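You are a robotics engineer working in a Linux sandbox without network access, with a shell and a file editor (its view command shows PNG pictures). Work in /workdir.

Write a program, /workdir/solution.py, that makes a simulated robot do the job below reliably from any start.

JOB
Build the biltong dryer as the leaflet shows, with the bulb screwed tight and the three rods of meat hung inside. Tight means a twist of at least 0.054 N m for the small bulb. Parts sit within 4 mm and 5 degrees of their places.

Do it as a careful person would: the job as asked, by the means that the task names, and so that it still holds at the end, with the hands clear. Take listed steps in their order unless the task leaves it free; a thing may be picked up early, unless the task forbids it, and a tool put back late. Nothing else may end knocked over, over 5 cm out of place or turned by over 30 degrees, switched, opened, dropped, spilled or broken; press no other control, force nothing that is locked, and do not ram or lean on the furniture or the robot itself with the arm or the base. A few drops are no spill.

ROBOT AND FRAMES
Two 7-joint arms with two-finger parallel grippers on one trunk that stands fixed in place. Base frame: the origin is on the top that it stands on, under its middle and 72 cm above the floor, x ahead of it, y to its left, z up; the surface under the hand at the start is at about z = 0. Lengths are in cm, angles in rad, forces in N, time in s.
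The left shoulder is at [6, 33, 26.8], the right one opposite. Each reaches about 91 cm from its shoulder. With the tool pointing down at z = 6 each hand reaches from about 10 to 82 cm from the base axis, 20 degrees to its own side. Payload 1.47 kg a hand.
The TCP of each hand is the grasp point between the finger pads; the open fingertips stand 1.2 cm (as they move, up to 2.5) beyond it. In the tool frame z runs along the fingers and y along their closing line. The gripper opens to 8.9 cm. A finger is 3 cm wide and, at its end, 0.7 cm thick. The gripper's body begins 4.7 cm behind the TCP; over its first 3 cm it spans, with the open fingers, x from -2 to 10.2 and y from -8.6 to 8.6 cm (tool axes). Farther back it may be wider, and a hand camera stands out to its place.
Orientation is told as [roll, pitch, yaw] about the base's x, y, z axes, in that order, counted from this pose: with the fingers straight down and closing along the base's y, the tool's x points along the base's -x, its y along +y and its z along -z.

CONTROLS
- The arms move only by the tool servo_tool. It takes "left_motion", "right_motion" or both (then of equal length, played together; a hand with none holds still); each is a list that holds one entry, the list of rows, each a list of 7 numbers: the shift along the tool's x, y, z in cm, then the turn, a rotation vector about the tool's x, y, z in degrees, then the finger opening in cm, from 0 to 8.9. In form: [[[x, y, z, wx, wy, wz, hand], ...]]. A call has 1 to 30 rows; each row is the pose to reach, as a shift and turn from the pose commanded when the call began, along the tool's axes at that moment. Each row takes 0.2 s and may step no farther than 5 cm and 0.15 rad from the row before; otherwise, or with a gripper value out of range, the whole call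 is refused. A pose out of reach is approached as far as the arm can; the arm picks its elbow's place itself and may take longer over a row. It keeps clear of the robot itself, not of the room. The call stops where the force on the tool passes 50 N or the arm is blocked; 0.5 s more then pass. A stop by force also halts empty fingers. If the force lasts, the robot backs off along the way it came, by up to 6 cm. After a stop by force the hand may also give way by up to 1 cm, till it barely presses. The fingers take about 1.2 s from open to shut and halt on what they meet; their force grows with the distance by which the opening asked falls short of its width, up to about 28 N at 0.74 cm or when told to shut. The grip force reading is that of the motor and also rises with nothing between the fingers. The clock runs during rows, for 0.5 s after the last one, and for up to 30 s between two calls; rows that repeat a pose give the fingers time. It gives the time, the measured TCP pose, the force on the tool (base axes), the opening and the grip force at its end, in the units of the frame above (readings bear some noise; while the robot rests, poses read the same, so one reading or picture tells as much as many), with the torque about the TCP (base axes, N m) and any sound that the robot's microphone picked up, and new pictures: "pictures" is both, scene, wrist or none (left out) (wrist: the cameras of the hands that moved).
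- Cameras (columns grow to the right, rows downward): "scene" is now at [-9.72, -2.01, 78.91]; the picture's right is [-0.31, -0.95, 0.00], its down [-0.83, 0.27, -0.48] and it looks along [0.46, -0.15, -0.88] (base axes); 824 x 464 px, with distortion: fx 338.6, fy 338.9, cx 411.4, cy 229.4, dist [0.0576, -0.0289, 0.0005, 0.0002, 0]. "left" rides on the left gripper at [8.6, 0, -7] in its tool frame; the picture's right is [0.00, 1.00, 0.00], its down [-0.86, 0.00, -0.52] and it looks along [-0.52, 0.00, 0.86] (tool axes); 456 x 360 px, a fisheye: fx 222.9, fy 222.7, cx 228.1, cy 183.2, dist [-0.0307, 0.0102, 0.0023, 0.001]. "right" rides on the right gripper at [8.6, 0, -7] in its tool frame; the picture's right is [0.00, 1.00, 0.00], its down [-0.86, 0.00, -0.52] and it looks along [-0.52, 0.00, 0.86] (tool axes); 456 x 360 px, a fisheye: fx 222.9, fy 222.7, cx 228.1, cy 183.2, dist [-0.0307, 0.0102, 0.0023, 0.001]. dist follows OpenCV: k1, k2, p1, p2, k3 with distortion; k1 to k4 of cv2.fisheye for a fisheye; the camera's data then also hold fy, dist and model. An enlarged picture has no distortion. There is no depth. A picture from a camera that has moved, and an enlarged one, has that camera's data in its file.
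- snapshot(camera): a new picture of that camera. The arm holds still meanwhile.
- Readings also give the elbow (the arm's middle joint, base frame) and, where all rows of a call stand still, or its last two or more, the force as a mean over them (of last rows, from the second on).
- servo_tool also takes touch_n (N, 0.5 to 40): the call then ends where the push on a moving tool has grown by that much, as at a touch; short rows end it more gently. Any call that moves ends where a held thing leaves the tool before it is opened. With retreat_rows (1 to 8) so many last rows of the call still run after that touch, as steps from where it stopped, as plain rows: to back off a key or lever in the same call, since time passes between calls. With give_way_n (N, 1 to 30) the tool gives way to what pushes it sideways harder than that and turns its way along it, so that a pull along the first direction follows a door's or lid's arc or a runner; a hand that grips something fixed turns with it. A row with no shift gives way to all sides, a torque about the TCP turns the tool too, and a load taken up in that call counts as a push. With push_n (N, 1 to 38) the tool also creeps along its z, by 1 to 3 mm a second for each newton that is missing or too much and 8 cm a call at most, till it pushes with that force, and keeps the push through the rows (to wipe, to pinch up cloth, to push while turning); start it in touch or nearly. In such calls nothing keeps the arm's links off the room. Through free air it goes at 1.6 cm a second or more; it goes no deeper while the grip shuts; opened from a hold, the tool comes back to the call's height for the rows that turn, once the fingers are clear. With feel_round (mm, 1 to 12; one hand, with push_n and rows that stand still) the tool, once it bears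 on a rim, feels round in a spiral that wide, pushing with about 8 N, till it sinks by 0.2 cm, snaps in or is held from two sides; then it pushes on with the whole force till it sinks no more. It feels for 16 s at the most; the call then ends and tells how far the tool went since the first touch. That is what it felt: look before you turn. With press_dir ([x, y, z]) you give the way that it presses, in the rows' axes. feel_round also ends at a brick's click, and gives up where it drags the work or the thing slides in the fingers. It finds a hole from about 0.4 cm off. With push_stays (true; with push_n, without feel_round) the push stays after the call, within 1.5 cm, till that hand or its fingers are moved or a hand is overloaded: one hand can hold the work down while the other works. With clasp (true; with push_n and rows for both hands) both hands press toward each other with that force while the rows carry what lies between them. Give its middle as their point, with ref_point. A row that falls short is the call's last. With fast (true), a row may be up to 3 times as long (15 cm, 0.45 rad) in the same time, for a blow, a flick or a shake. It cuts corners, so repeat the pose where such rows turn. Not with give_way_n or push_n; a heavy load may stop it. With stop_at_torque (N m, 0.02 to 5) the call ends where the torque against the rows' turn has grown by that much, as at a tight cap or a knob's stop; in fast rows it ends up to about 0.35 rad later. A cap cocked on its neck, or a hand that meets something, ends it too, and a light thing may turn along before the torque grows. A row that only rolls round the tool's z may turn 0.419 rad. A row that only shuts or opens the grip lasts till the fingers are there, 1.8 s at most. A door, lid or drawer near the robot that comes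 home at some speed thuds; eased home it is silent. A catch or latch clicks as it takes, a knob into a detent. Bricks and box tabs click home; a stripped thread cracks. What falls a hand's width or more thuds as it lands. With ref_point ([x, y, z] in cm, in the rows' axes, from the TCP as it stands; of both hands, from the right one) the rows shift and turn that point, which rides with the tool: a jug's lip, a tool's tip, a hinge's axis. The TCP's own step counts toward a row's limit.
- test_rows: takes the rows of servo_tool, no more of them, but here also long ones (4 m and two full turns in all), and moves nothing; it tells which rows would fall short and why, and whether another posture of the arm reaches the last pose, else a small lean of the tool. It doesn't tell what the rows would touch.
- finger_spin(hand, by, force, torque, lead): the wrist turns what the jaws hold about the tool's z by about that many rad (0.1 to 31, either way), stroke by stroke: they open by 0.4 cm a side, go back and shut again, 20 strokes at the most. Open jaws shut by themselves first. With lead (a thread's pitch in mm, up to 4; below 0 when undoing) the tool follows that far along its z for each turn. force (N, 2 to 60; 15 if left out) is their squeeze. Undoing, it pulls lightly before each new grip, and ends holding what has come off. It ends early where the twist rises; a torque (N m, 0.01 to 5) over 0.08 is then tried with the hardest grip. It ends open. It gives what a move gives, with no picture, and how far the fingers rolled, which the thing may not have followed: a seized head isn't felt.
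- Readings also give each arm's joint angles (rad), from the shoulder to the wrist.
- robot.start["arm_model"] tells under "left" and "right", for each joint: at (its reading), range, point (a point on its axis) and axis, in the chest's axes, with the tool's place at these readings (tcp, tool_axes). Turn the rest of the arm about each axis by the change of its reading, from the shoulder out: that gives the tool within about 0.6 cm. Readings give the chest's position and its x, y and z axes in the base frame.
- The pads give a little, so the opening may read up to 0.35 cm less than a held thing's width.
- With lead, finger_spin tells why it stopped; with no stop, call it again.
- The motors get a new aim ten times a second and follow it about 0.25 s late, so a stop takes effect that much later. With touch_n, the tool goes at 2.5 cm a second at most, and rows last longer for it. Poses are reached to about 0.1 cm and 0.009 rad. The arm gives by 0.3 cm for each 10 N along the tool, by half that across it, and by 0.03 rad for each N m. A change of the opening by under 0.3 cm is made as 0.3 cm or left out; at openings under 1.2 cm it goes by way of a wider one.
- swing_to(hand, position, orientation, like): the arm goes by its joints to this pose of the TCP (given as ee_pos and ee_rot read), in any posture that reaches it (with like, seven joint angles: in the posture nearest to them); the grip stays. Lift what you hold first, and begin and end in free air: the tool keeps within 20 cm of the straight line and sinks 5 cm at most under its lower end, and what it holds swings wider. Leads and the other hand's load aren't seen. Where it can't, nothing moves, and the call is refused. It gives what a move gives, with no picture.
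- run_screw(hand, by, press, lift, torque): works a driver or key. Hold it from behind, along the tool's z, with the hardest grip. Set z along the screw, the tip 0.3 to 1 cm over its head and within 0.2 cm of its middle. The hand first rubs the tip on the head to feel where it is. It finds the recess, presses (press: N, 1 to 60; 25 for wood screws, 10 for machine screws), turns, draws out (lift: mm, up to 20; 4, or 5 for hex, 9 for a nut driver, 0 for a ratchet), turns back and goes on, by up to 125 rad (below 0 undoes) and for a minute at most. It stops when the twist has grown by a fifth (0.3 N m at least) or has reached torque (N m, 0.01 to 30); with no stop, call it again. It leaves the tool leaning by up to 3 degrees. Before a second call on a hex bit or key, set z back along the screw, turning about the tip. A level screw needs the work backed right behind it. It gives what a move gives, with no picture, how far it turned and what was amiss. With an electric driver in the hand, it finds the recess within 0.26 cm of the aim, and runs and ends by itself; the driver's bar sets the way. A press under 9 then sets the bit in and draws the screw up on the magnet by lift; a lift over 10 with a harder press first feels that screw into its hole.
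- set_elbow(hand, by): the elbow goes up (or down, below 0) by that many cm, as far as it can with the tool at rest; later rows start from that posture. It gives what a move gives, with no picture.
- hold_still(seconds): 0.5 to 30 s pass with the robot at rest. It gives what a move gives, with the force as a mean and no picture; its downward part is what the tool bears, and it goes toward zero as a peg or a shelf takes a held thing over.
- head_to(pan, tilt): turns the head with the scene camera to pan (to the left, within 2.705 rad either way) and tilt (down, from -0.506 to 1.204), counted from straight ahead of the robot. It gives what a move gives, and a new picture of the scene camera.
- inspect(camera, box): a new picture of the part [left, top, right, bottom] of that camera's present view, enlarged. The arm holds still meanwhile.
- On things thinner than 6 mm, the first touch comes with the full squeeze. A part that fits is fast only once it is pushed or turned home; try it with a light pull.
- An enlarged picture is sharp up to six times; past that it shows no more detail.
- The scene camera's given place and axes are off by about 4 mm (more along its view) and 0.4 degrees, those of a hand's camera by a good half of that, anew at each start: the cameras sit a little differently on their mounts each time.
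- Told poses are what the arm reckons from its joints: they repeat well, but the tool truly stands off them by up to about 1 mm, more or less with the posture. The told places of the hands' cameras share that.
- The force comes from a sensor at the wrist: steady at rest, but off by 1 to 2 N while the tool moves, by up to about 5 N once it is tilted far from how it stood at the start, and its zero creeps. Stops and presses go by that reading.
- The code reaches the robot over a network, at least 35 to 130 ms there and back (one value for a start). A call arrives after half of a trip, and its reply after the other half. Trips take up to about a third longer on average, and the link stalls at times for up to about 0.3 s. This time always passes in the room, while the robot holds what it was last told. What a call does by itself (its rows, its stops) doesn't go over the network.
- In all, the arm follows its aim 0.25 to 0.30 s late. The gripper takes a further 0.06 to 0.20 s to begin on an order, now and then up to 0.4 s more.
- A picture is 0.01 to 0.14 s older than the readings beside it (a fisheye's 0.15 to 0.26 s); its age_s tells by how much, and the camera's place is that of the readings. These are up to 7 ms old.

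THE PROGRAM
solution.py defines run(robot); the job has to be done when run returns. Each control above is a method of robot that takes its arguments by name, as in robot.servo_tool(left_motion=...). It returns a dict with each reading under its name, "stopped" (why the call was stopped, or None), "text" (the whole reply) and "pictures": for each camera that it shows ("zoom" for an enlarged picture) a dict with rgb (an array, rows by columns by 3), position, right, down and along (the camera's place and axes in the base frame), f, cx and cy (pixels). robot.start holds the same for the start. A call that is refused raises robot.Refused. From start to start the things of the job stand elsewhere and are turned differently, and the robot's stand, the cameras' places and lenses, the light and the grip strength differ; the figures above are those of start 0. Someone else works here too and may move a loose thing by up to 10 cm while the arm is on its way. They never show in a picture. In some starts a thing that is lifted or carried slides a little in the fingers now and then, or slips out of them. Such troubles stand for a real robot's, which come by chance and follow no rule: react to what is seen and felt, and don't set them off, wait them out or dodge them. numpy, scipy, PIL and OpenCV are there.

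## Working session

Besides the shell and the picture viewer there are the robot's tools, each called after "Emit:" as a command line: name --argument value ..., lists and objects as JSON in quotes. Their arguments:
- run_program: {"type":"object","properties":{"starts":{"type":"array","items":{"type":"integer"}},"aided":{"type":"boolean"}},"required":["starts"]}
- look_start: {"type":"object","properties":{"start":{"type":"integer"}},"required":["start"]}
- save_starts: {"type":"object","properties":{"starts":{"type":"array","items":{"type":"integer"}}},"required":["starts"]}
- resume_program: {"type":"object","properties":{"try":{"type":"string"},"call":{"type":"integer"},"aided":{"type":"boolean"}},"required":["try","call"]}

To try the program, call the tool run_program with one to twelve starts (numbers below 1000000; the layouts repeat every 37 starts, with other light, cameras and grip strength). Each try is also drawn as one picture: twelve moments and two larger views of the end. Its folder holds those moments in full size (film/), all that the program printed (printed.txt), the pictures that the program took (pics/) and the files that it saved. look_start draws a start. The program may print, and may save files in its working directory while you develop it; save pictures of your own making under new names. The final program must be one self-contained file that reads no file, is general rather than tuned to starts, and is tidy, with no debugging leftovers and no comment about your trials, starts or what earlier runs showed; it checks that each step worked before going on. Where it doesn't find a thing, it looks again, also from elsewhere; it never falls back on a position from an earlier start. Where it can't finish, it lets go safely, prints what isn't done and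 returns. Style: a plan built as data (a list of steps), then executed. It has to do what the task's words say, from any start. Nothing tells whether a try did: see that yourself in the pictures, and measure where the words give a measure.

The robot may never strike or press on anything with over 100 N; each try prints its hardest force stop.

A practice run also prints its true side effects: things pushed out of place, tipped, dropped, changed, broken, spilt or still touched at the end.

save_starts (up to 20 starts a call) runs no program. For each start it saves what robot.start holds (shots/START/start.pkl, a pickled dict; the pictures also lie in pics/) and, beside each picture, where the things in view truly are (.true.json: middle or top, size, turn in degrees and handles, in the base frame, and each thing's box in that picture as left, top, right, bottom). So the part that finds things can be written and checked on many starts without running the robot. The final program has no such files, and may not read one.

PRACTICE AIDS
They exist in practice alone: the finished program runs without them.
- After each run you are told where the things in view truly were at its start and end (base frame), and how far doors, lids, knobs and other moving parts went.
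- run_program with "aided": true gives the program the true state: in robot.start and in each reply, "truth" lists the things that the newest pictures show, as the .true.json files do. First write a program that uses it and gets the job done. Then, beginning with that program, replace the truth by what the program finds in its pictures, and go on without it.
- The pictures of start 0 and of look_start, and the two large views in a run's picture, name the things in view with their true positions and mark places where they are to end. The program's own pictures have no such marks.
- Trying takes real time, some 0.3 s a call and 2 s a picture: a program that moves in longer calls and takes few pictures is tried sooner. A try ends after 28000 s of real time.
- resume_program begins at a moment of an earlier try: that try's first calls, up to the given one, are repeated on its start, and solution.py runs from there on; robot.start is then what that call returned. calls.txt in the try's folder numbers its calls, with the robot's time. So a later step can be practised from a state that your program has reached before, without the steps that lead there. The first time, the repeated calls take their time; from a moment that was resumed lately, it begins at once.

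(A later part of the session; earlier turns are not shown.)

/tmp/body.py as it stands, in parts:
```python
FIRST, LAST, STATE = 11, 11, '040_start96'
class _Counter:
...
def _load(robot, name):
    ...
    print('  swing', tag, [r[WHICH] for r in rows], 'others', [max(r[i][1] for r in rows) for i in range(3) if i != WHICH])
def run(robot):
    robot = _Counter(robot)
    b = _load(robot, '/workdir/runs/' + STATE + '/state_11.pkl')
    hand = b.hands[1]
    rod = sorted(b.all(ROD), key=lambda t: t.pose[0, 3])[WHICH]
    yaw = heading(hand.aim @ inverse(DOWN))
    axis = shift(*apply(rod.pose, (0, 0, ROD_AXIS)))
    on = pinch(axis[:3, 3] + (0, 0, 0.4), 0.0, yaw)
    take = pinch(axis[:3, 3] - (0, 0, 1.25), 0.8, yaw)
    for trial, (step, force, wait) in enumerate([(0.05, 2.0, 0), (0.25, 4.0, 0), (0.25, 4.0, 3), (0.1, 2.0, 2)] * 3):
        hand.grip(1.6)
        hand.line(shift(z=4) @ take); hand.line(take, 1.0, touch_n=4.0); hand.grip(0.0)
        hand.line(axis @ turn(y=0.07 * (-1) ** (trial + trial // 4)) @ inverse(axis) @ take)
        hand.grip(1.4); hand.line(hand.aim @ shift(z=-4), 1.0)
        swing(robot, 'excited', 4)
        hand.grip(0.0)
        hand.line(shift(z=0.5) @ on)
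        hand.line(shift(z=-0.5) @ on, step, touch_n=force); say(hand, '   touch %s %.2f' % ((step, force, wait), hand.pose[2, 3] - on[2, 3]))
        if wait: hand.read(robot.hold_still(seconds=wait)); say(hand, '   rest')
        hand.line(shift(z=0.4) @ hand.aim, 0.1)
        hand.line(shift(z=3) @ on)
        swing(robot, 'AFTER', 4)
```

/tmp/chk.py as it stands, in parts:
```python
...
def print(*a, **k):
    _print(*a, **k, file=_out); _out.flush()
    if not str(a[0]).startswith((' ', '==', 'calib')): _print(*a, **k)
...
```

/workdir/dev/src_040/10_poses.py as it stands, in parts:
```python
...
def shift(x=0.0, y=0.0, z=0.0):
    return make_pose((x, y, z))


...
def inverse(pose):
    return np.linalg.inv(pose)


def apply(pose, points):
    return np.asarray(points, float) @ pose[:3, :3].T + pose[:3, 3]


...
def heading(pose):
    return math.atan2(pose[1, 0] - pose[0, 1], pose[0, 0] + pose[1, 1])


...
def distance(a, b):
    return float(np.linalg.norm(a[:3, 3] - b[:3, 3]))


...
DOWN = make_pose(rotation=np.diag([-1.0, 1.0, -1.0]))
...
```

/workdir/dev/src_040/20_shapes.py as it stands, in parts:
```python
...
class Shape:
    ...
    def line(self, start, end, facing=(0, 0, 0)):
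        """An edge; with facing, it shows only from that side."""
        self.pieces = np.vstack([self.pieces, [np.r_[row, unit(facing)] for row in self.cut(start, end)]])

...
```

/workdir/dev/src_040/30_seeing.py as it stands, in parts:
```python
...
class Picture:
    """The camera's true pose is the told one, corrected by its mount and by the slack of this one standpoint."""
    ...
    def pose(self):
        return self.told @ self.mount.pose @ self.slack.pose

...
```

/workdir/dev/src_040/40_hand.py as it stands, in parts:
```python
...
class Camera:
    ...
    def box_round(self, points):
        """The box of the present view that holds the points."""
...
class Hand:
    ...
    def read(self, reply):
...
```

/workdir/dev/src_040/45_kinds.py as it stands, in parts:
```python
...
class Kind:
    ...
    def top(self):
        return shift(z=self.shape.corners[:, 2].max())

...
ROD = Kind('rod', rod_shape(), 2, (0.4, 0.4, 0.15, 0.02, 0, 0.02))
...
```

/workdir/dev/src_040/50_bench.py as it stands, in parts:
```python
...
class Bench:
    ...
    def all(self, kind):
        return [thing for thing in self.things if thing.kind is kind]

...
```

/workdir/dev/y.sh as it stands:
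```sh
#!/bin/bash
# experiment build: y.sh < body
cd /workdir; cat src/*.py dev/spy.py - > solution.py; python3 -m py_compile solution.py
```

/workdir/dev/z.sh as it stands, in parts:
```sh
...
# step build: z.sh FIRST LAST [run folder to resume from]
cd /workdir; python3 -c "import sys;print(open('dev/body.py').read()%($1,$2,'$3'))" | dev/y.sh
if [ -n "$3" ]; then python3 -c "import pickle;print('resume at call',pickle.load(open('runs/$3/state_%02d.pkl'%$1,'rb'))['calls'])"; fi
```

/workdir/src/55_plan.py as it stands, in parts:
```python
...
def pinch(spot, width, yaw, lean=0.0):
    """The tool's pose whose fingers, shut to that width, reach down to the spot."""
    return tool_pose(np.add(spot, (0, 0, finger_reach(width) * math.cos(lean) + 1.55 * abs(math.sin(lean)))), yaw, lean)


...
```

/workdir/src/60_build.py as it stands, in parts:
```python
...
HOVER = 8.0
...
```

Emit:
run_program --starts '[77,110,111,112,113,114,115,116,117,118,119,120]'

```text
start 77: the program ran to its end; ended at 826 s after 460 calls; force stops 0; side effects: none; picture: runs/046_start77/film.png
truly, at the start (base frame, cm): dryer base middle [31.0, -13.5, 2.2], turned -90.0 degrees; bulb guard middle [11.3, 20.9, 3.3], turned -50.0 degrees; drip dish middle [23.9, 37.5, 1.9], turned 76.0 degrees; end board middle [48.1, 23.0, 8.1], turned 180.0 degrees; window pane middle [39.5, 23.0, 7.4], turned -90.0 degrees; drip dish middle [27.3, 25.0, 2.0], turned -90.0 degrees; end board middle [52.7, 23.0, 8.1], turned 180.0 degrees; window pane middle [43.7, 23.0, 7.4], turned -90.0 degrees; rod of biltong middle [42.3, -54.1, 8.6], turned -81.0 degrees; rod of biltong middle [46.5, -53.5, 8.6], turned -81.0 degrees; rod of biltong middle [50.6, -52.8, 8.6], turned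 -81.0 degrees; dryer lid middle [29.3, -56.2, 2.3], turned -81.0 degrees; round fan middle [25.5, 16.0, 2.2], turned -90.0 degrees; small bulb middle [34.1, 19.0, 3.3], turned -90.0 degrees; biltong dryer leaflet middle [54.0, -15.0, 13.3], turned -87.0 degrees; panel rack middle [38.5, 23.0, 1.6], turned -90.0 degrees
truly, at the end (base frame, cm): dryer base middle [31.0, -13.5, 2.2], turned -90.0 degrees; bulb guard middle [31.1, -13.4, 5.7], turned -50.0 degrees; drip dish middle [31.2, -20.3, 2.3], turned 90.0 degrees; end board middle [31.2, -24.9, 8.4], turned 90.0 degrees; drip dish middle [31.3, -6.7, 2.3], turned -90.0 degrees; end board middle [31.2, -2.0, 8.4], turned -90.0 degrees; window pane middle [25.7, -13.5, 9.1], turned -90.0 degrees; rod of biltong middle [28.0, -13.4, 10.2], turned 90.0 degrees; dryer lid middle [31.2, -13.5, 16.6], turned 90.0 degrees; round fan middle [31.3, -13.5, 18.3], turned -149.0 degrees; rod stand middle [37.3, -54.9, 7.1], turned -81.0 degrees; panel rack middle [38.5, 23.0, 1.6], turned -90.0 degrees

start 110: the program ran to its end; ended at 1040 s after 562 calls; force stops 0; side effects: none; picture: runs/046_start110/film.png
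truly, at the start (base frame, cm): dryer base middle [31.1, 6.5, 2.2], turned -90.0 degrees; bulb guard middle [23.6, 37.7, 4.0], turned -176.0 degrees; drip dish middle [13.8, 57.6, 1.3], turned 89.0 degrees; end board middle [48.1, 43.0, 8.1], turned 180.0 degrees; window pane middle [39.5, 43.0, 7.4], turned -90.0 degrees; drip dish middle [27.3, 45.0, 2.0], turned -90.0 degrees; end board middle [52.7, 43.0, 8.1], turned 180.0 degrees; window pane middle [43.7, 43.0, 7.4], turned -90.0 degrees; rod of biltong middle [43.5, -30.0, 8.6], turned -90.0 degrees; rod of biltong middle [47.7, -30.0, 8.6], turned -90.0 degrees; rod of biltong middle [51.9, -30.0, 8.6], turned -90.0 degrees; dryer lid middle [25.4, -38.5, 2.1], turned 96.0 degrees; round fan middle [16.6, 49.3, 1.5], turned -100.0 degrees; small bulb middle [34.1, 39.0, 3.3], turned -90.0 degrees; biltong dryer leaflet middle [53.5, 6.5, 13.3], turned -90.0 degrees; panel rack middle [38.5, 43.0, 1.6], turned -90.0 degrees
truly, at the end (base frame, cm): dryer base middle [31.1, 6.8, 2.2], turned -90.0 degrees; bulb guard middle [31.3, 6.9, 5.7], turned 124.0 degrees; drip dish middle [31.2, -0.1, 2.3], turned -90.0 degrees; end board middle [31.2, -4.7, 8.4], turned 90.0 degrees; drip dish middle [31.3, 13.5, 2.3], turned -90.0 degrees; end board middle [31.3, 18.3, 8.4], turned -90.0 degrees; window pane middle [25.7, 6.8, 9.1], turned -90.0 degrees; rod of biltong middle [28.1, 6.8, 10.2], turned 90.0 degrees; dryer lid middle [31.3, 6.8, 16.6], turned 90.0 degrees; round fan middle [31.3, 6.8, 18.3], turned 125.0 degrees; rod stand middle [38.5, -30.0, 7.1], turned -90.0 degrees; panel rack middle [38.5, 43.0, 1.6], turned -90.0 degrees
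set the left dish in its pocket: the dish was not where it had been
The rod still seems to swing.
SLIP lid (32.77 2.54 18.73 y0.8 t0.4) 880.4
put on the lid: the lid slipped from the fingers

start 111: the program ran to its end; ended at 949 s after 512 calls; force stops 0; side effects: none; picture: runs/046_start111/film.png
truly, at the start (base frame, cm): dryer base middle [31.0, -13.5, 2.2], turned -90.0 degrees; bulb guard middle [14.9, 19.5, 3.3], turned 173.0 degrees; drip dish middle [19.7, 35.7, 1.7], turned -165.0 degrees; end board middle [48.1, 23.0, 8.1], turned 180.0 degrees; window pane middle [39.5, 23.0, 7.4], turned -90.0 degrees; drip dish middle [32.5, 38.8, 1.8], turned 174.0 degrees; end board middle [52.7, 23.0, 8.1], turned 180.0 degrees; window pane middle [43.7, 23.0, 7.4], turned -90.0 degrees; rod of biltong middle [44.6, -51.1, 8.6], turned -88.0 degrees; rod of biltong middle [48.8, -51.0, 8.6], turned -88.0 degrees; rod of biltong middle [53.0, -50.8, 8.6], turned -88.0 degrees; dryer lid middle [23.8, -55.3, 2.3], turned -5.0 degrees; round fan middle [25.5, 16.0, 2.2], turned -90.0 degrees; small bulb middle [34.1, 19.0, 3.3], turned -90.0 degrees; panel rack middle [38.5, 23.0, 1.6], turned -90.0 degrees; biltong dryer leaflet middle [53.3, -14.1, 13.3], turned -89.0 degrees
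truly, at the end (base frame, cm): dryer base middle [31.1, -13.4, 2.2], turned -90.0 degrees; bulb guard middle [31.3, -13.4, 5.7], turned 175.0 degrees; drip dish middle [31.4, -6.6, 2.3], turned 90.0 degrees; end board middle [31.2, -24.9, 8.4], turned 90.0 degrees; drip dish middle [31.2, -20.2, 2.3], turned -90.0 degrees; end board middle [31.3, -1.9, 8.4], turned -90.0 degrees; window pane middle [25.8, -13.4, 9.1], turned -90.0 degrees; rod of biltong middle [28.1, -13.4, 10.2], turned 90.0 degrees; dryer lid middle [31.3, -13.4, 16.6], turned 90.0 degrees; round fan middle [31.4, -13.4, 18.3], turned -135.0 degrees; rod stand middle [39.6, -51.3, 7.1], turned -88.0 degrees; panel rack middle [38.5, 23.0, 1.6], turned -90.0 degrees
SLIP dish (36.00 33.96 16.38 y100.4 t5.4) 373.7
set the right dish in its pocket: the dish slipped from the fingers

start 112: the program ran to its end; ended at 843 s after 481 calls; force stops 0; side effects: none; picture: runs/046_start112/film.png
truly, at the start (base frame, cm): dryer base middle [31.0, -13.5, 2.2], turned -90.0 degrees; bulb guard middle [61.7, 23.4, 3.3], turned -132.0 degrees; drip dish middle [26.2, 39.8, 1.7], turned -177.0 degrees; end board middle [48.1, 23.0, 8.1], turned 180.0 degrees; window pane middle [39.5, 23.0, 7.4], turned -90.0 degrees; drip dish middle [27.6, 29.1, 2.0], turned 97.0 degrees; end board middle [52.7, 23.0, 8.1], turned 180.0 degrees; window pane middle [43.7, 23.0, 7.4], turned -90.0 degrees; rod of biltong middle [36.4, -54.1, 8.6], turned -89.0 degrees; rod of biltong middle [40.6, -54.0, 8.6], turned -89.0 degrees; rod of biltong middle [44.8, -53.9, 8.6], turned -89.0 degrees; dryer lid middle [16.5, -60.1, 2.3], turned -23.0 degrees; round fan middle [18.9, 16.8, 1.5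], turned 45.0 degrees; small bulb middle [34.1, 19.0, 3.3], turned -90.0 degrees; biltong dryer leaflet middle [55.7, -14.8, 13.3], turned -87.0 degrees; panel rack middle [38.5, 23.0, 1.6], turned -90.0 degrees
truly, at the end (base frame, cm): dryer base middle [31.0, -13.4, 2.2], turned -90.0 degrees; bulb guard middle [31.1, -13.4, 5.7], turned -177.0 degrees; drip dish middle [31.2, -20.3, 2.3], turned 90.0 degrees; end board middle [31.2, -24.9, 8.4], turned 90.0 degrees; drip dish middle [31.3, -6.6, 2.3], turned 90.0 degrees; end board middle [31.2, -1.9, 8.4], turned -90.0 degrees; window pane middle [25.6, -13.3, 9.1], turned -90.0 degrees; rod of biltong middle [28.0, -13.4, 10.2], turned 90.0 degrees; dryer lid middle [31.3, -13.4, 16.6], turned 90.0 degrees; round fan middle [31.3, -13.4, 18.3], turned 0.0 degrees; rod stand middle [31.4, -54.1, 7.1], turned -89.0 degrees; panel rack middle [38.4, 23.0, 1.6], turned -90.0 degrees
SLIP lid (16.54 -60.10 16.92 y66.9 t0.0) 759.4
put on the lid: the lid slipped from the fingers

start 113: the program ran to its end; ended at 867 s after 495 calls; force stops 0; side effects: none; picture: runs/046_start113/film.png
truly, at the start (base frame, cm): dryer base middle [26.0, -8.5, 2.2], turned -90.0 degrees; bulb guard middle [56.9, 26.6, 3.3], turned 130.0 degrees; drip dish middle [22.3, 25.5, 2.0], turned 164.0 degrees; end board middle [43.1, 28.0, 8.1], turned 180.0 degrees; window pane middle [34.5, 28.0, 7.4], turned -90.0 degrees; drip dish middle [25.6, 48.0, 1.3], turned 72.0 degrees; end board middle [47.7, 28.0, 8.1], turned 180.0 degrees; window pane middle [38.7, 28.0, 7.4], turned -90.0 degrees; rod of biltong middle [37.4, -47.9, 8.6], turned -98.0 degrees; rod of biltong middle [41.6, -48.4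, 8.6], turned -98.0 degrees; rod of biltong middle [45.7, -49.0, 8.6], turned -98.0 degrees; dryer lid middle [24.3, -46.0, 2.3], turned -98.0 degrees; round fan middle [4.4, 21.6, 1.5], turned -60.0 degrees; small bulb middle [29.1, 24.0, 3.3], turned -90.0 degrees; biltong dryer leaflet middle [48.5, -8.5, 13.3], turned -90.0 degrees; panel rack middle [33.5, 28.0, 1.6], turned -90.0 degrees
truly, at the end (base frame, cm): dryer base middle [25.9, -8.3, 2.2], turned -90.0 degrees; bulb guard middle [26.1, -8.2, 5.7], turned 69.0 degrees; drip dish middle [26.0, -15.1, 2.3], turned 90.0 degrees; end board middle [26.0, -19.8, 8.4], turned 90.0 degrees; drip dish middle [26.2, -1.4, 2.3], turned 90.0 degrees; end board middle [26.1, 3.2, 8.4], turned -90.0 degrees; window pane middle [20.5, -8.2, 9.1], turned -90.0 degrees; rod of biltong middle [22.9, -8.2, 10.2], turned 90.0 degrees; dryer lid middle [26.1, -8.3, 16.6], turned -90.0 degrees; round fan middle [26.1, -8.3, 18.3], turned -16.0 degrees; rod stand middle [32.2, -47.1, 7.1], turned -98.0 degrees; panel rack middle [33.5, 28.0, 1.6], turned -90.0 degrees

start 114: the program ran to its end; ended at 905 s after 494 calls; force stops 0; side effects: none; picture: runs/046_start114/film.png
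truly, at the start (base frame, cm): dryer base middle [31.0, -13.5, 2.2], turned -90.0 degrees; bulb guard middle [11.3, 20.9, 3.3], turned -50.0 degrees; drip dish middle [23.9, 37.5, 1.9], turned 76.0 degrees; end board middle [48.1, 23.0, 8.1], turned 180.0 degrees; window pane middle [39.5, 23.0, 7.4], turned -90.0 degrees; drip dish middle [27.3, 25.0, 2.0], turned -90.0 degrees; end board middle [52.7, 23.0, 8.1], turned 180.0 degrees; window pane middle [43.7, 23.0, 7.4], turned -90.0 degrees; rod of biltong middle [42.3, -54.1, 8.6], turned -81.0 degrees; rod of biltong middle [46.5, -53.5, 8.6], turned -81.0 degrees; rod of biltong middle [50.6, -52.8, 8.6], turned -81.0 degrees; dryer lid middle [29.3, -56.2, 2.3], turned -81.0 degrees; round fan middle [25.5, 16.0, 2.2], turned -90.0 degrees; small bulb middle [34.1, 19.0, 3.3], turned -90.0 degrees; panel rack middle [38.5, 23.0, 1.6], turned -90.0 degrees; biltong dryer leaflet middle [54.0, -15.0, 13.3], turned -87.0 degrees
truly, at the end (base frame, cm): dryer base middle [31.0, -13.4, 2.2], turned -90.0 degrees; bulb guard middle [31.1, -13.4, 5.7], turned -22.0 degrees; drip dish middle [31.2, -20.2, 2.3], turned -90.0 degrees; end board middle [31.2, -24.9, 8.4], turned 90.0 degrees; drip dish middle [31.2, -6.6, 2.3], turned -90.0 degrees; end board middle [31.2, -1.8, 8.4], turned -90.0 degrees; window pane middle [25.6, -13.3, 9.1], turned -90.0 degrees; rod of biltong middle [28.0, -13.3, 10.2], turned 90.0 degrees; dryer lid middle [31.2, -13.3, 16.6], turned 90.0 degrees; round fan middle [31.2, -13.3, 18.3], turned -135.0 degrees; rod stand middle [37.3, -54.9, 7.1], turned -81.0 degrees; panel rack middle [38.5, 23.0, 1.6], turned -90.0 degrees
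set the guard over the bulb: the guard was not where it had been

start 115: the program ran to its end; ended at 563 s after 286 calls; force stops 0; side effects: none; picture: runs/046_start115/film.png
truly, at the start (base frame, cm): dryer base middle [31.0, -13.5, 2.2], turned -90.0 degrees; bulb guard middle [61.0, 15.8, 3.3], turned -131.0 degrees; drip dish middle [24.5, 36.6, 2.0], turned 144.0 degrees; end board middle [48.1, 23.0, 8.1], turned 180.0 degrees; window pane middle [39.5, 23.0, 7.4], turned -90.0 degrees; drip dish middle [24.6, 24.6, 2.0], turned -26.0 degrees; end board middle [52.7, 23.0, 8.1], turned 180.0 degrees; window pane middle [43.7, 23.0, 7.4], turned -90.0 degrees; rod of biltong middle [51.4, -51.2, 8.6], turned -89.0 degrees; rod of biltong middle [55.6, -51.2, 8.6], turned -89.0 degrees; rod of biltong middle [59.8, -51.1, 8.6], turned -89.0 degrees; dryer lid middle [34.3, -56.9, 2.3], turned -166.0 degrees; round fan middle [18.0, 13.5, 1.5], turned -90.0 degrees; small bulb middle [34.1, 19.0, 3.3], turned -90.0 degrees; biltong dryer leaflet middle [54.5, -14.7, 13.3], turned -90.0 degrees; panel rack middle [38.5, 23.0, 1.6], turned -90.0 degrees
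truly, at the end (base frame, cm): dryer base middle [31.0, -13.4, 2.2], turned -90.0 degrees; bulb guard middle [31.2, -13.5, 5.7], turned -177.0 degrees; drip dish middle [31.2, -20.3, 2.3], turned 89.0 degrees; end board middle [31.0, -24.9, 9.1], turned 90.0 degrees; window pane middle [39.4, 23.0, 7.4], turned -90.0 degrees; drip dish middle [31.2, -6.6, 2.3], turned 90.0 degrees; end board middle [52.6, 23.0, 8.1], turned 180.0 degrees; window pane middle [43.6, 23.0, 7.4], turned -90.0 degrees; rod of biltong middle [51.4, -51.2, 8.6], turned -89.0 degrees; rod of biltong middle [55.6, -51.2, 8.6], turned -89.0 degrees; rod of biltong middle [59.8, -51.1, 8.6], turned -89.0 degrees; dryer lid middle [34.3, -56.9, 2.3], turned -166.0 degrees; round fan middle [18.0, 13.5, 1.5], turned -90.0 degrees; panel rack middle [38.4, 23.0, 1.6], turned -90.0 degrees; rod stand middle [46.4, -51.3, 7.1], turned -89.0 degrees
SLIP end board (48.05 23.01 13.73 y-0.3 t0.1) 388.7
stand the right board in its slot: the end board slipped from the fingers
SLIP end board (31.37 -24.94 5.67 y-90.0 t0.3) 412.1
stand the right board in its slot: the end board slipped from the fingers
GIVE UP 4 the end board is nowhere to be seen

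start 116: the program ran to its end; ended at 618 s after 316 calls; force stops 0; side effects: none; picture: runs/046_start116/film.png
truly, at the start (base frame, cm): dryer base middle [31.1, -8.5, 2.2], turned -90.0 degrees; bulb guard middle [33.3, 17.0, 4.0], turned -90.0 degrees; drip dish middle [24.6, 43.0, 1.9], turned -56.0 degrees; end board middle [48.1, 28.0, 8.1], turned -180.0 degrees; window pane middle [39.5, 28.0, 7.4], turned -90.0 degrees; drip dish middle [17.0, 22.7, 1.3], turned -11.0 degrees; end board middle [52.7, 28.0, 8.1], turned -180.0 degrees; window pane middle [43.7, 28.0, 7.4], turned -90.0 degrees; rod of biltong middle [45.9, -50.5, 8.6], turned -104.0 degrees; rod of biltong middle [49.9, -51.6, 8.6], turned -104.0 degrees; rod of biltong middle [54.0, -52.6, 8.6], turned -104.0 degrees; dryer lid middle [34.2, -51.1, 2.3], turned -99.0 degrees; round fan middle [34.7, 36.1, 2.2], turned -88.0 degrees; small bulb middle [34.1, 24.0, 3.3], turned -90.0 degrees; biltong dryer leaflet middle [53.5, -8.5, 13.3], turned -90.0 degrees; panel rack middle [38.5, 28.0, 1.6], turned -90.0 degrees
truly, at the end (base frame, cm): dryer base middle [31.0, -8.3, 2.2], turned -90.0 degrees; bulb guard middle [31.2, -8.3, 5.7], turned -120.0 degrees; drip dish middle [31.3, -15.1, 2.3], turned -90.0 degrees; end board middle [31.1, -19.9, 8.4], turned 90.0 degrees; window pane middle [39.5, 28.1, 7.4], turned -90.0 degrees; drip dish middle [31.1, -1.6, 2.3], turned -90.0 degrees; end board middle [36.3, 6.7, 3.1], turned -90.0 degrees; window pane middle [43.7, 28.0, 7.4], turned -90.0 degrees; rod of biltong middle [45.9, -50.5, 8.6], turned -104.0 degrees; rod of biltong middle [49.9, -51.6, 8.6], turned -104.0 degrees; rod of biltong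 middle [54.0, -52.6, 8.6], turned -104.0 degrees; dryer lid middle [34.2, -51.1, 2.3], turned -99.0 degrees; round fan middle [34.7, 36.1, 2.2], turned -88.0 degrees; rod stand middle [41.0, -49.3, 7.1], turned -104.0 degrees; panel rack middle [38.5, 28.0, 1.6], turned -90.0 degrees
SLIP end board (52.72 28.11 14.68 y0.1 t0.4) 434.8
stand the left board in its slot: the end board slipped from the fingers
SLIP end board (32.97 7.49 16.85 y128.5 t0.1) 462.5
stand the left board in its slot: the end board slipped from the fingers
GIVE UP 5 the end board is nowhere to be seen

start 117: the program ran to its end; ended at 922 s after 551 calls; force stops 0; side effects: none; picture: runs/046_start117/film.png
truly, at the start (base frame, cm): dryer base middle [26.0, -18.5, 2.2], turned -90.0 degrees; bulb guard middle [28.3, 7.0, 4.0], turned -90.0 degrees; drip dish middle [24.4, 26.8, 2.0], turned 89.0 degrees; end board middle [43.1, 18.0, 8.1], turned 180.0 degrees; window pane middle [34.5, 18.0, 7.4], turned -90.0 degrees; drip dish middle [5.2, 18.5, 1.3], turned 161.0 degrees; end board middle [47.7, 18.0, 8.1], turned 180.0 degrees; window pane middle [38.7, 18.0, 7.4], turned -90.0 degrees; rod of biltong middle [38.5, -56.5, 8.6], turned -94.0 degrees; rod of biltong middle [42.7, -56.8, 8.6], turned -94.0 degrees; rod of biltong middle [46.9, -57.0, 8.6], turned -94.0 degrees; dryer lid middle [21.7, -61.4, 2.3], turned 58.0 degrees; round fan middle [26.4, 36.1, 1.5], turned 124.0 degrees; small bulb middle [29.1, 14.0, 3.3], turned -90.0 degrees; panel rack middle [33.5, 18.0, 1.6], turned -90.0 degrees; biltong dryer leaflet middle [47.6, -18.5, 13.3], turned -90.0 degrees
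truly, at the end (base frame, cm): dryer base middle [25.9, -18.4, 2.2], turned -91.0 degrees; bulb guard middle [26.1, -18.3, 5.7], turned -105.0 degrees; drip dish middle [26.2, -11.5, 2.3], turned -91.0 degrees; end board middle [25.9, -29.8, 8.4], turned 89.0 degrees; drip dish middle [25.9, -25.2, 2.3], turned 89.0 degrees; end board middle [26.3, -6.9, 8.4], turned -91.0 degrees; window pane middle [20.6, -18.2, 9.1], turned -91.0 degrees; rod of biltong middle [22.9, -18.3, 10.2], turned 89.0 degrees; dryer lid middle [26.1, -18.4, 16.6], turned 89.0 degrees; round fan middle [26.1, -18.4, 18.3], turned 21.0 degrees; rod stand middle [33.4, -56.2, 7.1], turned -93.0 degrees; panel rack middle [33.5, 18.0, 1.6], turned -90.0 degrees
The rod still seems to swing.
The rod still seems to swing.
set the fan in the collar: the fan was not where it had been

start 118: the program ran to its end; ended at 857 s after 486 calls; force stops 0; side effects: none; picture: runs/046_start118/film.png
truly, at the start (base frame, cm): dryer base middle [26.0, -13.5, 2.2], turned -90.0 degrees; bulb guard middle [22.1, 15.4, 4.0], turned -73.0 degrees; drip dish middle [22.0, 39.6, 1.7], turned 104.0 degrees; end board middle [43.1, 23.0, 8.1], turned 180.0 degrees; window pane middle [34.5, 23.0, 7.4], turned -90.0 degrees; drip dish middle [22.3, 25.0, 2.0], turned -90.0 degrees; end board middle [47.7, 23.0, 8.1], turned 180.0 degrees; window pane middle [38.7, 23.0, 7.4], turned -90.0 degrees; rod of biltong middle [47.5, -52.3, 8.6], turned -96.0 degrees; rod of biltong middle [51.7, -52.8, 8.6], turned -96.0 degrees; rod of biltong middle [55.9, -53.2, 8.6], turned -96.0 degrees; dryer lid middle [26.2, -54.7, 2.3], turned -25.0 degrees; round fan middle [5.7, 14.7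, 1.5], turned -95.0 degrees; small bulb middle [29.1, 19.0, 3.3], turned -90.0 degrees; biltong dryer leaflet middle [47.8, -13.7, 13.3], turned -91.0 degrees; panel rack middle [33.5, 23.0, 1.6], turned -90.0 degrees
truly, at the end (base frame, cm): dryer base middle [26.0, -13.2, 2.2], turned -92.0 degrees; bulb guard middle [26.1, -13.2, 5.7], turned -90.0 degrees; drip dish middle [25.9, -20.0, 2.3], turned 88.0 degrees; end board middle [25.7, -24.6, 8.4], turned 88.0 degrees; drip dish middle [26.4, -6.3, 2.3], turned -92.0 degrees; end board middle [26.4, -1.7, 8.4], turned -92.0 degrees; window pane middle [20.5, -13.0, 9.1], turned -92.0 degrees; rod of biltong middle [22.9, -13.0, 10.2], turned 88.0 degrees; dryer lid middle [26.1, -13.1, 16.6], turned 88.0 degrees; round fan middle [26.1, -13.1, 18.3], turned -81.0 degrees; panel rack middle [33.4, 23.0, 1.6], turned -90.0 degrees; rod stand middle [42.4, -51.8, 7.1], turned -96.0 degrees

start 119: the program ran to its end; ended at 849 s after 487 calls; force stops 0; side effects: none; picture: runs/046_start119/film.png
truly, at the start (base frame, cm): dryer base middle [31.0, -13.5, 2.2], turned -90.0 degrees; bulb guard middle [33.2, 14.0, 4.0], turned -93.0 degrees; drip dish middle [20.1, 37.5, 1.7], turned 54.0 degrees; end board middle [48.4, 24.4, 8.1], turned 177.0 degrees; window pane middle [39.8, 24.7, 7.4], turned -93.0 degrees; drip dish middle [31.4, 34.8, 2.0], turned 29.0 degrees; end board middle [53.0, 24.2, 8.1], turned 177.0 degrees; window pane middle [44.0, 24.6, 7.4], turned -93.0 degrees; rod of biltong middle [42.9, -53.4, 8.6], turned -99.0 degrees; rod of biltong middle [47.1, -54.1, 8.6], turned -99.0 degrees; rod of biltong middle [51.2, -54.7, 8.6], turned -99.0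 degrees; dryer lid middle [29.9, -51.3, 2.3], turned -99.0 degrees; round fan middle [25.5, 18.4, 2.2], turned -93.0 degrees; small bulb middle [34.3, 21.0, 3.3], turned -93.0 degrees; biltong dryer leaflet middle [52.9, -13.0, 13.3], turned -88.0 degrees; panel rack middle [38.8, 24.8, 1.6], turned -93.0 degrees
truly, at the end (base frame, cm): dryer base middle [31.0, -13.4, 2.2], turned -90.0 degrees; bulb guard middle [31.1, -13.4, 5.7], turned -123.0 degrees; drip dish middle [31.1, -6.5, 2.3], turned 90.0 degrees; end board middle [31.1, -24.9, 8.4], turned 90.0 degrees; drip dish middle [31.1, -20.2, 2.3], turned 89.0 degrees; end board middle [31.1, -1.9, 8.4], turned -90.0 degrees; window pane middle [25.6, -13.5, 9.1], turned -90.0 degrees; rod of biltong middle [27.9, -13.5, 10.2], turned 90.0 degrees; dryer lid middle [31.1, -13.5, 16.6], turned -90.0 degrees; round fan middle [31.2, -13.5, 18.3], turned -138.0 degrees; rod stand middle [38.0, -52.6, 7.1], turned -99.0 degrees; panel rack middle [38.8, 24.8, 1.6], turned -93.0 degrees

start 120: the program ran to its end; ended at 909 s after 493 calls; force stops 0; side effects: none; picture: runs/046_start120/film.png
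truly, at the start (base frame, cm): dryer base middle [31.1, 1.5, 2.2], turned -90.0 degrees; bulb guard middle [34.1, 28.4, 4.0], turned -90.0 degrees; drip dish middle [33.9, 51.2, 2.0], turned -28.0 degrees; end board middle [49.0, 39.3, 8.1], turned 180.0 degrees; window pane middle [40.4, 39.4, 7.4], turned -90.0 degrees; drip dish middle [25.5, 39.1, 2.0], turned -91.0 degrees; end board middle [53.6, 39.3, 8.1], turned 180.0 degrees; window pane middle [44.6, 39.3, 7.4], turned -90.0 degrees; rod of biltong middle [47.1, -39.5, 8.6], turned -102.0 degrees; rod of biltong middle [51.2, -40.3, 8.6], turned -102.0 degrees; rod of biltong middle [55.3, -41.2, 8.6], turned -102.0 degrees; dryer lid middle [25.8, -40.5, 2.1], turned 82.0 degrees; round fan middle [22.5, 52.4, 2.1], turned 122.0 degrees; small bulb middle [35.0, 35.4, 3.3], turned -90.0 degrees; panel rack middle [39.4, 39.4, 1.6], turned -90.0 degrees; biltong dryer leaflet middle [56.0, 1.3, 13.3], turned -87.0 degrees
truly, at the end (base frame, cm): dryer base middle [31.0, 1.5, 2.2], turned -90.0 degrees; bulb guard middle [31.3, 1.5, 5.7], turned -136.0 degrees; drip dish middle [31.3, -5.4, 2.3], turned 90.0 degrees; end board middle [31.2, -10.0, 8.4], turned 90.0 degrees; drip dish middle [31.2, 8.2, 2.3], turned -90.0 degrees; end board middle [31.2, 13.0, 8.4], turned -90.0 degrees; window pane middle [25.7, 1.5, 9.1], turned -90.0 degrees; rod of biltong middle [28.0, 1.6, 10.2], turned 90.0 degrees; dryer lid middle [31.2, 1.5, 16.6], turned 90.0 degrees; round fan middle [31.3, 1.4, 18.3], turned 18.0 degrees; rod stand middle [42.0, -38.5, 7.1], turned -102.0 degrees; panel rack middle [39.4, 39.4, 1.6], turned -90.0 degrees
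set the guard over the bulb: the guard was not where it had been
```

```bash
cd /workdir
grep -v "cand \|elbow\|load \|near wall\|no reach\|option refused" runs/046_start115/log.txt | sed -n '/== step 4 /,$p' | cut -c1-200 | head -40; grep "cand " runs/046_start115/log.txt | tail -30 | sort -k5 -r | head -8; echo; grep -v "cand \|elbow\|load \|near wall\|no reach\|option refused" runs/046_start116/log.txt | sed -n '/== step 5 /,$p' | cut -c1-200 | head -40; for s in runs/046_*; do echo $s $(grep -h "stirs" $s/log.txt | awk '{print $2}'); done
```

```text
== step 4 stand the right board in its slot calls 172 cpu 84 [0.209, -0.408]
  take left (48.04 22.91 15.10 y89.9 t0.0) put (31.15 -24.88 15.56 y-0.0 t0.2)
   examine rack 0.78 (38.44 22.93 0.00 y-0.1 t0.0) -> (38.47 22.99 0.04 y-0.2 t0.0) 61
   examine end board 0.86 (48.07 22.96 0.73 y-0.2 t0.0) -> (48.05 22.96 0.80 y-0.1 t0.1) 60
   examine end board 0.92 (48.05 22.96 0.80 y-0.1 t0.1) -> (48.05 22.95 0.80 y-0.1 t0.1) 63
   near 1.00
   gripped 385.9 [48.04, 22.96, 15.16] F [-0.3, -0.2, 0.3] T [0.01, -0.07, 0.01] w 1.2   
   examine end board 0.84 (48.05 22.95 0.80 y-0.1 t0.1) -> (48.06 23.01 0.79 y-0.3 t0.2) 64
   travel stop 388.7 [48.08, 23.01, 28.12] F [-0.5, -0.2, 0.2] T [0.03, -0.07, -0.01] w 0.0 the held thing left the tool; the comman  
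   travel not possible left (31.15 -24.88 19.76 y-0.0 t0.2)
SLIP end board (48.05 23.01 13.73 y-0.3 t0.1) 388.7
stand the right board in its slot: the end board slipped from the fingers
  take left (48.04 22.97 15.19 y-90.1 t0.1) put (31.15 -24.88 15.56 y180.0 t0.2)
   examine end board 0.90 0.90 0.90 (48.05 22.95 0.80 y-0.1 t0.1) -> (48.02 22.97 0.71 y-0.1 t0.1) 65
   examine end board 0.92 (48.02 22.97 0.71 y-0.1 t0.1) -> (48.03 23.00 0.79 y-0.0 t0.1) 67
   near 1.00
   gripped 404.6 [48.01, 22.98, 15.16] F [-0.6, -0.1, 0.2] T [0.02, -0.08, 0.01] w 1.2   
   examine end board 0.84 (48.03 23.00 0.79 y-0.0 t0.1) -> (48.04 22.99 0.77 y0.0 t0.1) 68
   travel stop 412.1 [31.3, -24.9, 20.06] F [-0.3, 0.1, 0.7] T [0.01, -0.03, -0.01] w 0.0 the held thing left the tool; the comman  
   travel not possible left (31.15 -24.88 19.76 y180.0 t0.2)
SLIP end board (31.37 -24.94 5.67 y-90.0 t0.3) 412.1
stand the right board in its slot: the end board slipped from the fingers
   travel not possible right (40.31 -64.16 31.75 y-134.2 t2.9)
   travel not possible right (30.76 -68.41 32.24 y180.0 t11.5)
GIVE UP 4 the end board is nowhere to be seen
   cand end board 0.13 0.49 (30.83 -24.26 1.85 y88.3 t3.6)
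   cand end board 0.21 0.39 (31.92 -26.07 1.11 y-88.3 t10.6)
   cand end board 0.12 0.35 (34.14 -25.11 1.90 y86.3 t0.5)
   cand end board 0.21 0.28 (29.93 -49.31 2.52 y-79.3 t34.9)
   cand end board 0.21 0.28 (27.54 -49.81 2.41 y-79.0 t34.7)
   cand end board 0.22 0.27 (22.76 -15.15 0.04 y-5.6 t8.9)
   cand end board 0.21 0.26 (23.18 -9.24 2.33 y-0.3 t26.1)
   cand end board 0.22 0.26 (22.93 -12.12 2.06 y-3.7 t17.1)

== step 5 stand the left board in its slot calls 201 cpu 101 [0.515, -0.269]
  take left (52.69 28.02 15.07 y89.9 t0.1) put (31.21 3.27 15.43 y-180.0 t0.2)
   examine rack 0.73 (38.47 28.04 -0.01 y-0.1 t0.1) -> (38.46 28.08 -0.05 y-0.0 t0.1) 72
   examine end board 0.86 (52.66 28.08 0.63 y-0.0 t0.1) -> (52.68 28.05 0.73 y-0.1 t0.1) 71
   examine end board 0.93 (52.68 28.05 0.73 y-0.1 t0.1) -> (52.68 28.04 0.75 y-0.0 t0.1) 74
   near 1.00
   gripped 432.7 [52.71, 28.07, 15.16] F [-0.5, -0.1, 0.0] T [0.0, 0.05, -0.03] w 1.2   
   examine end board 0.86 (52.68 28.04 0.75 y-0.0 t0.1) -> (52.67 28.06 0.74 y0.1 t0.1) 75
   travel stop 434.8 [52.62, 28.08, 29.07] F [0.1, -0.2, -0.6] T [0.03, 0.07, -0.01] w 0.0 the held thing left the tool; the comman  
   travel not possible left (31.21 3.27 19.63 y-180.0 t0.2)
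SLIP end board (52.72 28.11 14.68 y0.1 t0.4) 434.8
stand the left board in its slot: the end board slipped from the fingers
  take left (52.67 28.07 15.14 y-90.0 t0.1) put (31.21 3.27 15.43 y0.0 t0.2)
   examine end board 0.94 0.89 0.94 (52.68 28.04 0.75 y-0.0 t0.1) -> (52.68 27.95 0.72 y0.0 t0.1) 76
   examine end board 0.78 (52.68 27.95 0.72 y0.0 t0.1) -> (52.69 27.99 0.76 y0.1 t0.2) 78
   near 0.71
   gripped 452.3 [52.71, 27.92, 15.14] F [-0.1, -0.1, -0.1] T [0.0, 0.01, 0.0] w 1.2   
   examine end board 0.80 (52.69 27.99 0.76 y0.1 t0.2) -> (52.71 27.92 0.72 y0.0 t0.1) 79
   travel stop 462.5 [32.95, 7.47, 31.24] F [0.0, -0.1, -0.4] T [0.02, 0.03, -0.01] w 0.0 the held thing left the tool; the comman  
   travel not possible left (31.21 3.27 19.63 y0.0 t0.2)
SLIP end board (32.97 7.49 16.85 y128.5 t0.1) 462.5
stand the left board in its slot: the end board slipped from the fingers
   travel not possible right (30.80 -63.19 32.11 y180.0 t11.5)
GIVE UP 5 the end board is nowhere to be seen
runs/046_start110 0.54 5.82 5.21 4.19 0.85
runs/046_start111 0.35 0.74 2.19 1.27
runs/046_start112 0.03 0.24 1.03
runs/046_start113 0.82 2.77 3.23 1.30 8.65 0.63
runs/046_start114 5.02 0.59 0.50 0.01
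runs/046_start115
runs/046_start116
runs/046_start117 11.59 0.74 5.57 2.36 3.01 6.38 6.18 9.47
runs/046_start118 0.35 1.51 2.84 1.37
runs/046_start119 9.50 0.75 0.95 3.02 1.40
runs/046_start120 1.84 0.13 0.51
runs/046_start77 0.72 1.76 0.69
```

```bash
cd /workdir; for f in runs/0*/printed.txt; do n=$(basename $(dirname $f)); case $n in 032*|033*|034*|036*) continue;; esac; grep -H "slipped from" $f | sed 's/runs\///; s/\/printed.txt//; s/ from the fingers//'; done | awk -F: '{print $1, $3}' | awk '{a[$1]=a[$1] " |" $3" "$4} END {for (k in a) print k, a[k]}' | sort; ls -d runs/0* | sed 's/_.*//' | uniq -c | awk '$1>=6' | tr '\n' ' '; grep -h "steadied\|stirs" runs/046_start117/log.txt runs/046_start110/log.txt | cut -c1-130
```

```text
018_start6  |dish slipped
021_start4  |dish slipped
021_start6  |dish slipped
022_start16  |dish slipped
022_start19  |pane slipped
022_start24  |dish slipped
022_start25  |fan slipped
037_start67  |dish slipped |lid slipped
037_start68  |pane slipped
037_start70  |dish slipped |lid slipped
037_start71  |lid slipped
040_start105  |pane slipped
040_start75  |dish slipped
040_start76  |dish slipped
040_start96  |pane slipped
046_start110  |lid slipped
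046_start111  |dish slipped
046_start112  |lid slipped
046_start115  |end board |end board
046_start116  |end board |end board
     12 runs/021      12 runs/022      12 runs/024      12 runs/028      12 runs/029      12 runs/031       8 runs/032      12 runs/033       6 runs/036      12 runs/037      12 runs/040      12 runs/046    steadied 0.14 617.0 [29.39, -18.26, 17.63] F [-0.2, 0.3, 0.4] T [-0.07, -0.04, 0.02] w 0.0 the force on the tool changed by as 
   stirs 11.59 124
   steadied 0.13 625.2 [29.36, -18.3, 17.62] F [-0.3, -0.1, 0.7] T [-0.03, -0.09, 0.01] w 0.0 the force on the tool changed by as 
   stirs 0.74 128
   steadied 0.07 685.2 [22.95, -18.32, 17.6] F [-0.5, -0.5, 0.7] T [0.05, -0.09, 0.01] w 0.0 the force on the tool changed by as m
   stirs 5.57 146
   steadied 0.09 693.8 [23.0, -18.33, 17.62] F [-0.4, 0.0, 0.8] T [0.02, -0.09, 0.01] w 0.0 the force on the tool changed by as mu
   stirs 2.36 150
   steadied 0.10 702.3 [22.98, -18.3, 17.63] F [-0.3, 0.1, 0.8] T [0.01, -0.08, 0.01] w 0.0 the force on the tool changed by as mu
   stirs 3.01 154
   steadied 0.07 762.1 [26.12, -18.37, 17.63] F [-0.2, 0.4, 0.2] T [-0.09, -0.04, -0.01] w 0.0 the force on the tool changed by as
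   stirs 6.38 172
   steadied 0.04 770.5 [26.07, -18.35, 17.6] F [-0.1, 0.0, 1.1] T [-0.06, -0.08, 0.01] w 0.0 the force on the tool changed by as m
   stirs 6.18 176
   steadied 0.07 778.9 [26.13, -18.37, 17.63] F [-0.1, 0.2, 1.4] T [-0.09, -0.12, 0.01] w 0.0 the force on the tool changed by as 
   stirs 9.47 180
   steadied -0.01 708.4 [34.67, 6.96, 17.64] F [0.2, -0.5, -0.2] T [0.07, 0.02, -0.01] w 0.0 the force on the tool changed by as m
   stirs 0.54 131
   steadied -0.02 774.1 [28.17, 6.93, 17.64] F [-0.1, -0.4, -0.4] T [0.03, 0.0, -0.02] w 0.0 the force on the tool changed by as m
   stirs 5.82 149
   steadied 0.00 783.1 [28.21, 6.93, 17.66] F [0.2, -1.2, -0.4] T [0.14, 0.04, -0.01] w 0.0 the force on the tool changed by as mu
   stirs 5.21 153
   steadied -0.03 791.9 [28.21, 6.89, 17.63] F [0.2, -0.5, -0.5] T [0.06, 0.01, -0.01] w 0.0 the force on the tool changed by as m
   stirs 4.19 157
   steadied -0.04 852.0 [31.39, 6.86, 17.63] F [0.3, -1.1, -0.6] T [0.17, 0.02, -0.01] w 0.0 the force on the tool changed by as m
   stirs 0.85 175
```

```bash
cd /workdir; cat > dev/body_damp3.py <<'EOF'
def swing(b, robot, rod, tag):
    rows, layers = [], []
    box = b.scene.box_round(np.vstack([rod.corners + m for m in (-1.0, 1.0)]))
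    for k in range(4):
        r = robot.inspect(camera='scene', box=box)
        T = r['truth']['things'] if isinstance(r['truth'], dict) else r['truth']
        t = min((t for t in T if 'rod of' in t['name']), key=lambda t: abs(t['centre'][0] - rod.pose[0, 3]))
        rows.append(t['tilt']); p = Picture(r['pictures']['zoom'], b.scene.mount)
        layers.append(cv2.GaussianBlur(p.rgb, (0, 0), 1.5) / p.rgb.mean()); time.sleep(0.1)
    pixel = distance(p.pose, rod.pose) / p.data['f']
    D = np.ptp(layers, axis=0).max(axis=2)
    print('  swing', tag, rows, ['%.2f' % (np.count_nonzero(D > t) * pixel ** 2) for t in (0.17, 0.3)])
def run(robot):
    robot = _Counter(robot)
    b = _load(robot, '/workdir/runs/' + STATE + '/state_11.pkl')
    hand = b.hands[1]
    rod = sorted(b.all(ROD), key=lambda t: t.pose[0, 3])[1]
    rest = pinch(apply(rod.pose, rod.kind.top[:3, 3]), 0.0, heading(hand.aim @ inverse(DOWN)))
    swing(b, robot, rod, 'start')
    for trial, variant in enumerate('ABCD' * 6):
        hand.line(shift(z=0.5) @ rest, 3.0)
        hand.line(shift(z=-0.5) @ rest, 0.25, touch_n=4.0 if variant != 'D' else 8.0)
        if variant == 'C': hand.line(shift(z=-0.15) @ hand.aim)
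        if variant != 'A': hand.read(robot.hold_still(seconds=2))
        f = hand.reply['right_contact_force']
        if variant == 'A': hand.line(shift(z=0.4) @ hand.aim, 0.1)
        hand.line(shift(z=HOVER) @ hand.aim, 4.0)
        swing(b, robot, rod, '%s %s' % (variant, f))
EOF
python3 - <<'EOF'
b=open('dev/body.py').read()
head=b[:b.index('def run(robot)')]%(11,11,'046_start117')
open('/tmp/body.py','w').write(head+open('dev/body_damp3.py').read())
EOF
dev/y.sh < /tmp/body.py; grep "== step 11" runs/046_start117/log.txt
```

```text
== step 11 put on the lid calls 464 cpu 216 [0.019, 0.072]
```

Emit:
resume_program --try "046_start117" --call 464 --aided true

```text
start 117: the program ran to its end; ended at 945 s after 202 calls; force stops 0; side effects: none; picture: runs/047_start117/film.png
truly, at the start (base frame, cm): dryer base middle [26.0, -18.5, 2.2], turned -90.0 degrees; bulb guard middle [28.3, 7.0, 4.0], turned -90.0 degrees; drip dish middle [24.4, 26.8, 2.0], turned 89.0 degrees; end board middle [43.1, 18.0, 8.1], turned 180.0 degrees; window pane middle [34.5, 18.0, 7.4], turned -90.0 degrees; drip dish middle [5.2, 18.5, 1.3], turned 161.0 degrees; end board middle [47.7, 18.0, 8.1], turned 180.0 degrees; window pane middle [38.7, 18.0, 7.4], turned -90.0 degrees; rod of biltong middle [38.5, -56.5, 8.6], turned -94.0 degrees; rod of biltong middle [42.7, -56.8, 8.6], turned -94.0 degrees; rod of biltong middle [46.9, -57.0, 8.6], turned -94.0 degrees; dryer lid middle [21.7, -61.4, 2.3], turned 58.0 degrees; round fan middle [26.4, 36.1, 1.5], turned 124.0 degrees; small bulb middle [29.1, 14.0, 3.3], turned -90.0 degrees; panel rack middle [33.5, 18.0, 1.6], turned -90.0 degrees; biltong dryer leaflet middle [47.6, -18.5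, 13.3], turned -90.0 degrees
truly, at the end (base frame, cm): dryer base middle [25.9, -18.4, 2.2], turned -91.0 degrees; bulb guard middle [26.1, -18.3, 5.7], turned -105.0 degrees; drip dish middle [26.2, -11.5, 2.3], turned -91.0 degrees; end board middle [25.9, -29.8, 8.4], turned 89.0 degrees; window pane middle [31.6, -18.4, 9.1], turned -91.0 degrees; drip dish middle [25.9, -25.2, 2.3], turned 89.0 degrees; end board middle [26.3, -6.9, 8.4], turned -91.0 degrees; window pane middle [20.6, -18.2, 9.1], turned -91.0 degrees; rod of biltong middle [29.3, -18.3, 10.2], turned -91.0 degrees; rod of biltong middle [22.9, -18.3, 10.2], turned 89.0 degrees; rod of biltong middle [26.0, -18.3, 10.2], turned -91.0 degrees; dryer lid middle [21.7, -61.4, 2.3], turned 58.0 degrees; round fan middle [26.4, 36.1, 1.5], turned 124.0 degrees; small bulb middle [26.0, -18.4, 5.5], turned -116.0 degrees; biltong dryer leaflet middle [47.6, -18.5, 13.3], turned -90.0 degrees; panel rack middle [33.5, 18.0, 1.6], turned -90.0 degrees
```

```bash
cd /workdir; sort -s -k2,2 runs/047_start117/log.txt | cut -c1-120
```

```text
  swing A [0.1, -0.2, 1.9] [0, 0, 0, 0] ['2.19', '0.79']
  swing A [-0.1, 0.0, 0.4] [1, 1, 2, 0] ['4.93', '1.28']
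  swing A [-0.5, -0.1, 0.7] [1, 1, 1, 1] ['4.79', '1.80']
  swing A [0.3, -0.3, 0.5] [1, 1, 0, 1] ['5.17', '2.51']
  swing A [0.1, -0.2, 0.4] [1, 1, 0, 1] ['4.30', '2.17']
  swing A [-0.5, 0.1, 0.0] [1, 0, 1, 1] ['3.16', '1.64']
  swing B [-0.5, -0.1, 0.4] [0, 1, 1, 1] ['6.71', '3.27']
  swing B [-0.2, 0.0, 0.2] [1, 0, 1, 1] ['4.29', '1.77']
  swing B [-0.3, 0.1, -0.3] [0, 0, 0, 0] ['5.02', '2.68']
  swing B [-0.6, 0.1, 0.3] [0, 0, 1, 0] ['6.15', '3.58']
  swing B [-0.3, 0.2, 0.1] [0, 0, 1, 0] ['4.04', '2.39']
  swing B [-0.7, 0.2, 0.5] [0, 2, 1, 1] ['7.43', '3.42']
  swing C [-0.5, -0.2, 2.6] [1, 2, 3, 1] ['14.31', '6.81']
  swing C [-0.1, -0.4, 4.0] [4, 1, 5, 2] ['17.23', '6.11']
  swing C [-0.6, -0.2, 2.5] [0, 2, 2, 1] ['7.62', '3.41']
  swing C [0.0, 0.2, 2.6] [2, 4, 2, 3] ['9.10', '2.42']
  swing C [-0.2, 0.5, 3.0] [2, 2, 1, 2] ['7.89', '2.96']
  swing C [-0.2, 0.0, 2.8] [2, 2, 1, 3] ['6.32', '1.85']
  swing D [0.1, 0.1, 0.2] [1, 0, 1, 1] ['4.17', '1.59']
  swing D [-0.6, 0.2, 0.4] [0, 1, 0, 1] ['4.72', '1.97']
  swing D [-0.3, 0.1, -0.1] [0, 0, 0, 0] ['4.66', '2.91']
  swing D [-0.5, 0.2, -0.2] [0, 0, 0, 0] ['4.90', '3.11']
  swing D [-0.2, 0.3, 0.6] [3, 3, 2, 3] ['9.60', '3.67']
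  swing D [-0.7, 0.2, 1.1] [1, 0, 1, 1] ['4.54', '2.09']
  swing start [2, 0, 2, 2] ['5.87', '1.53']
```

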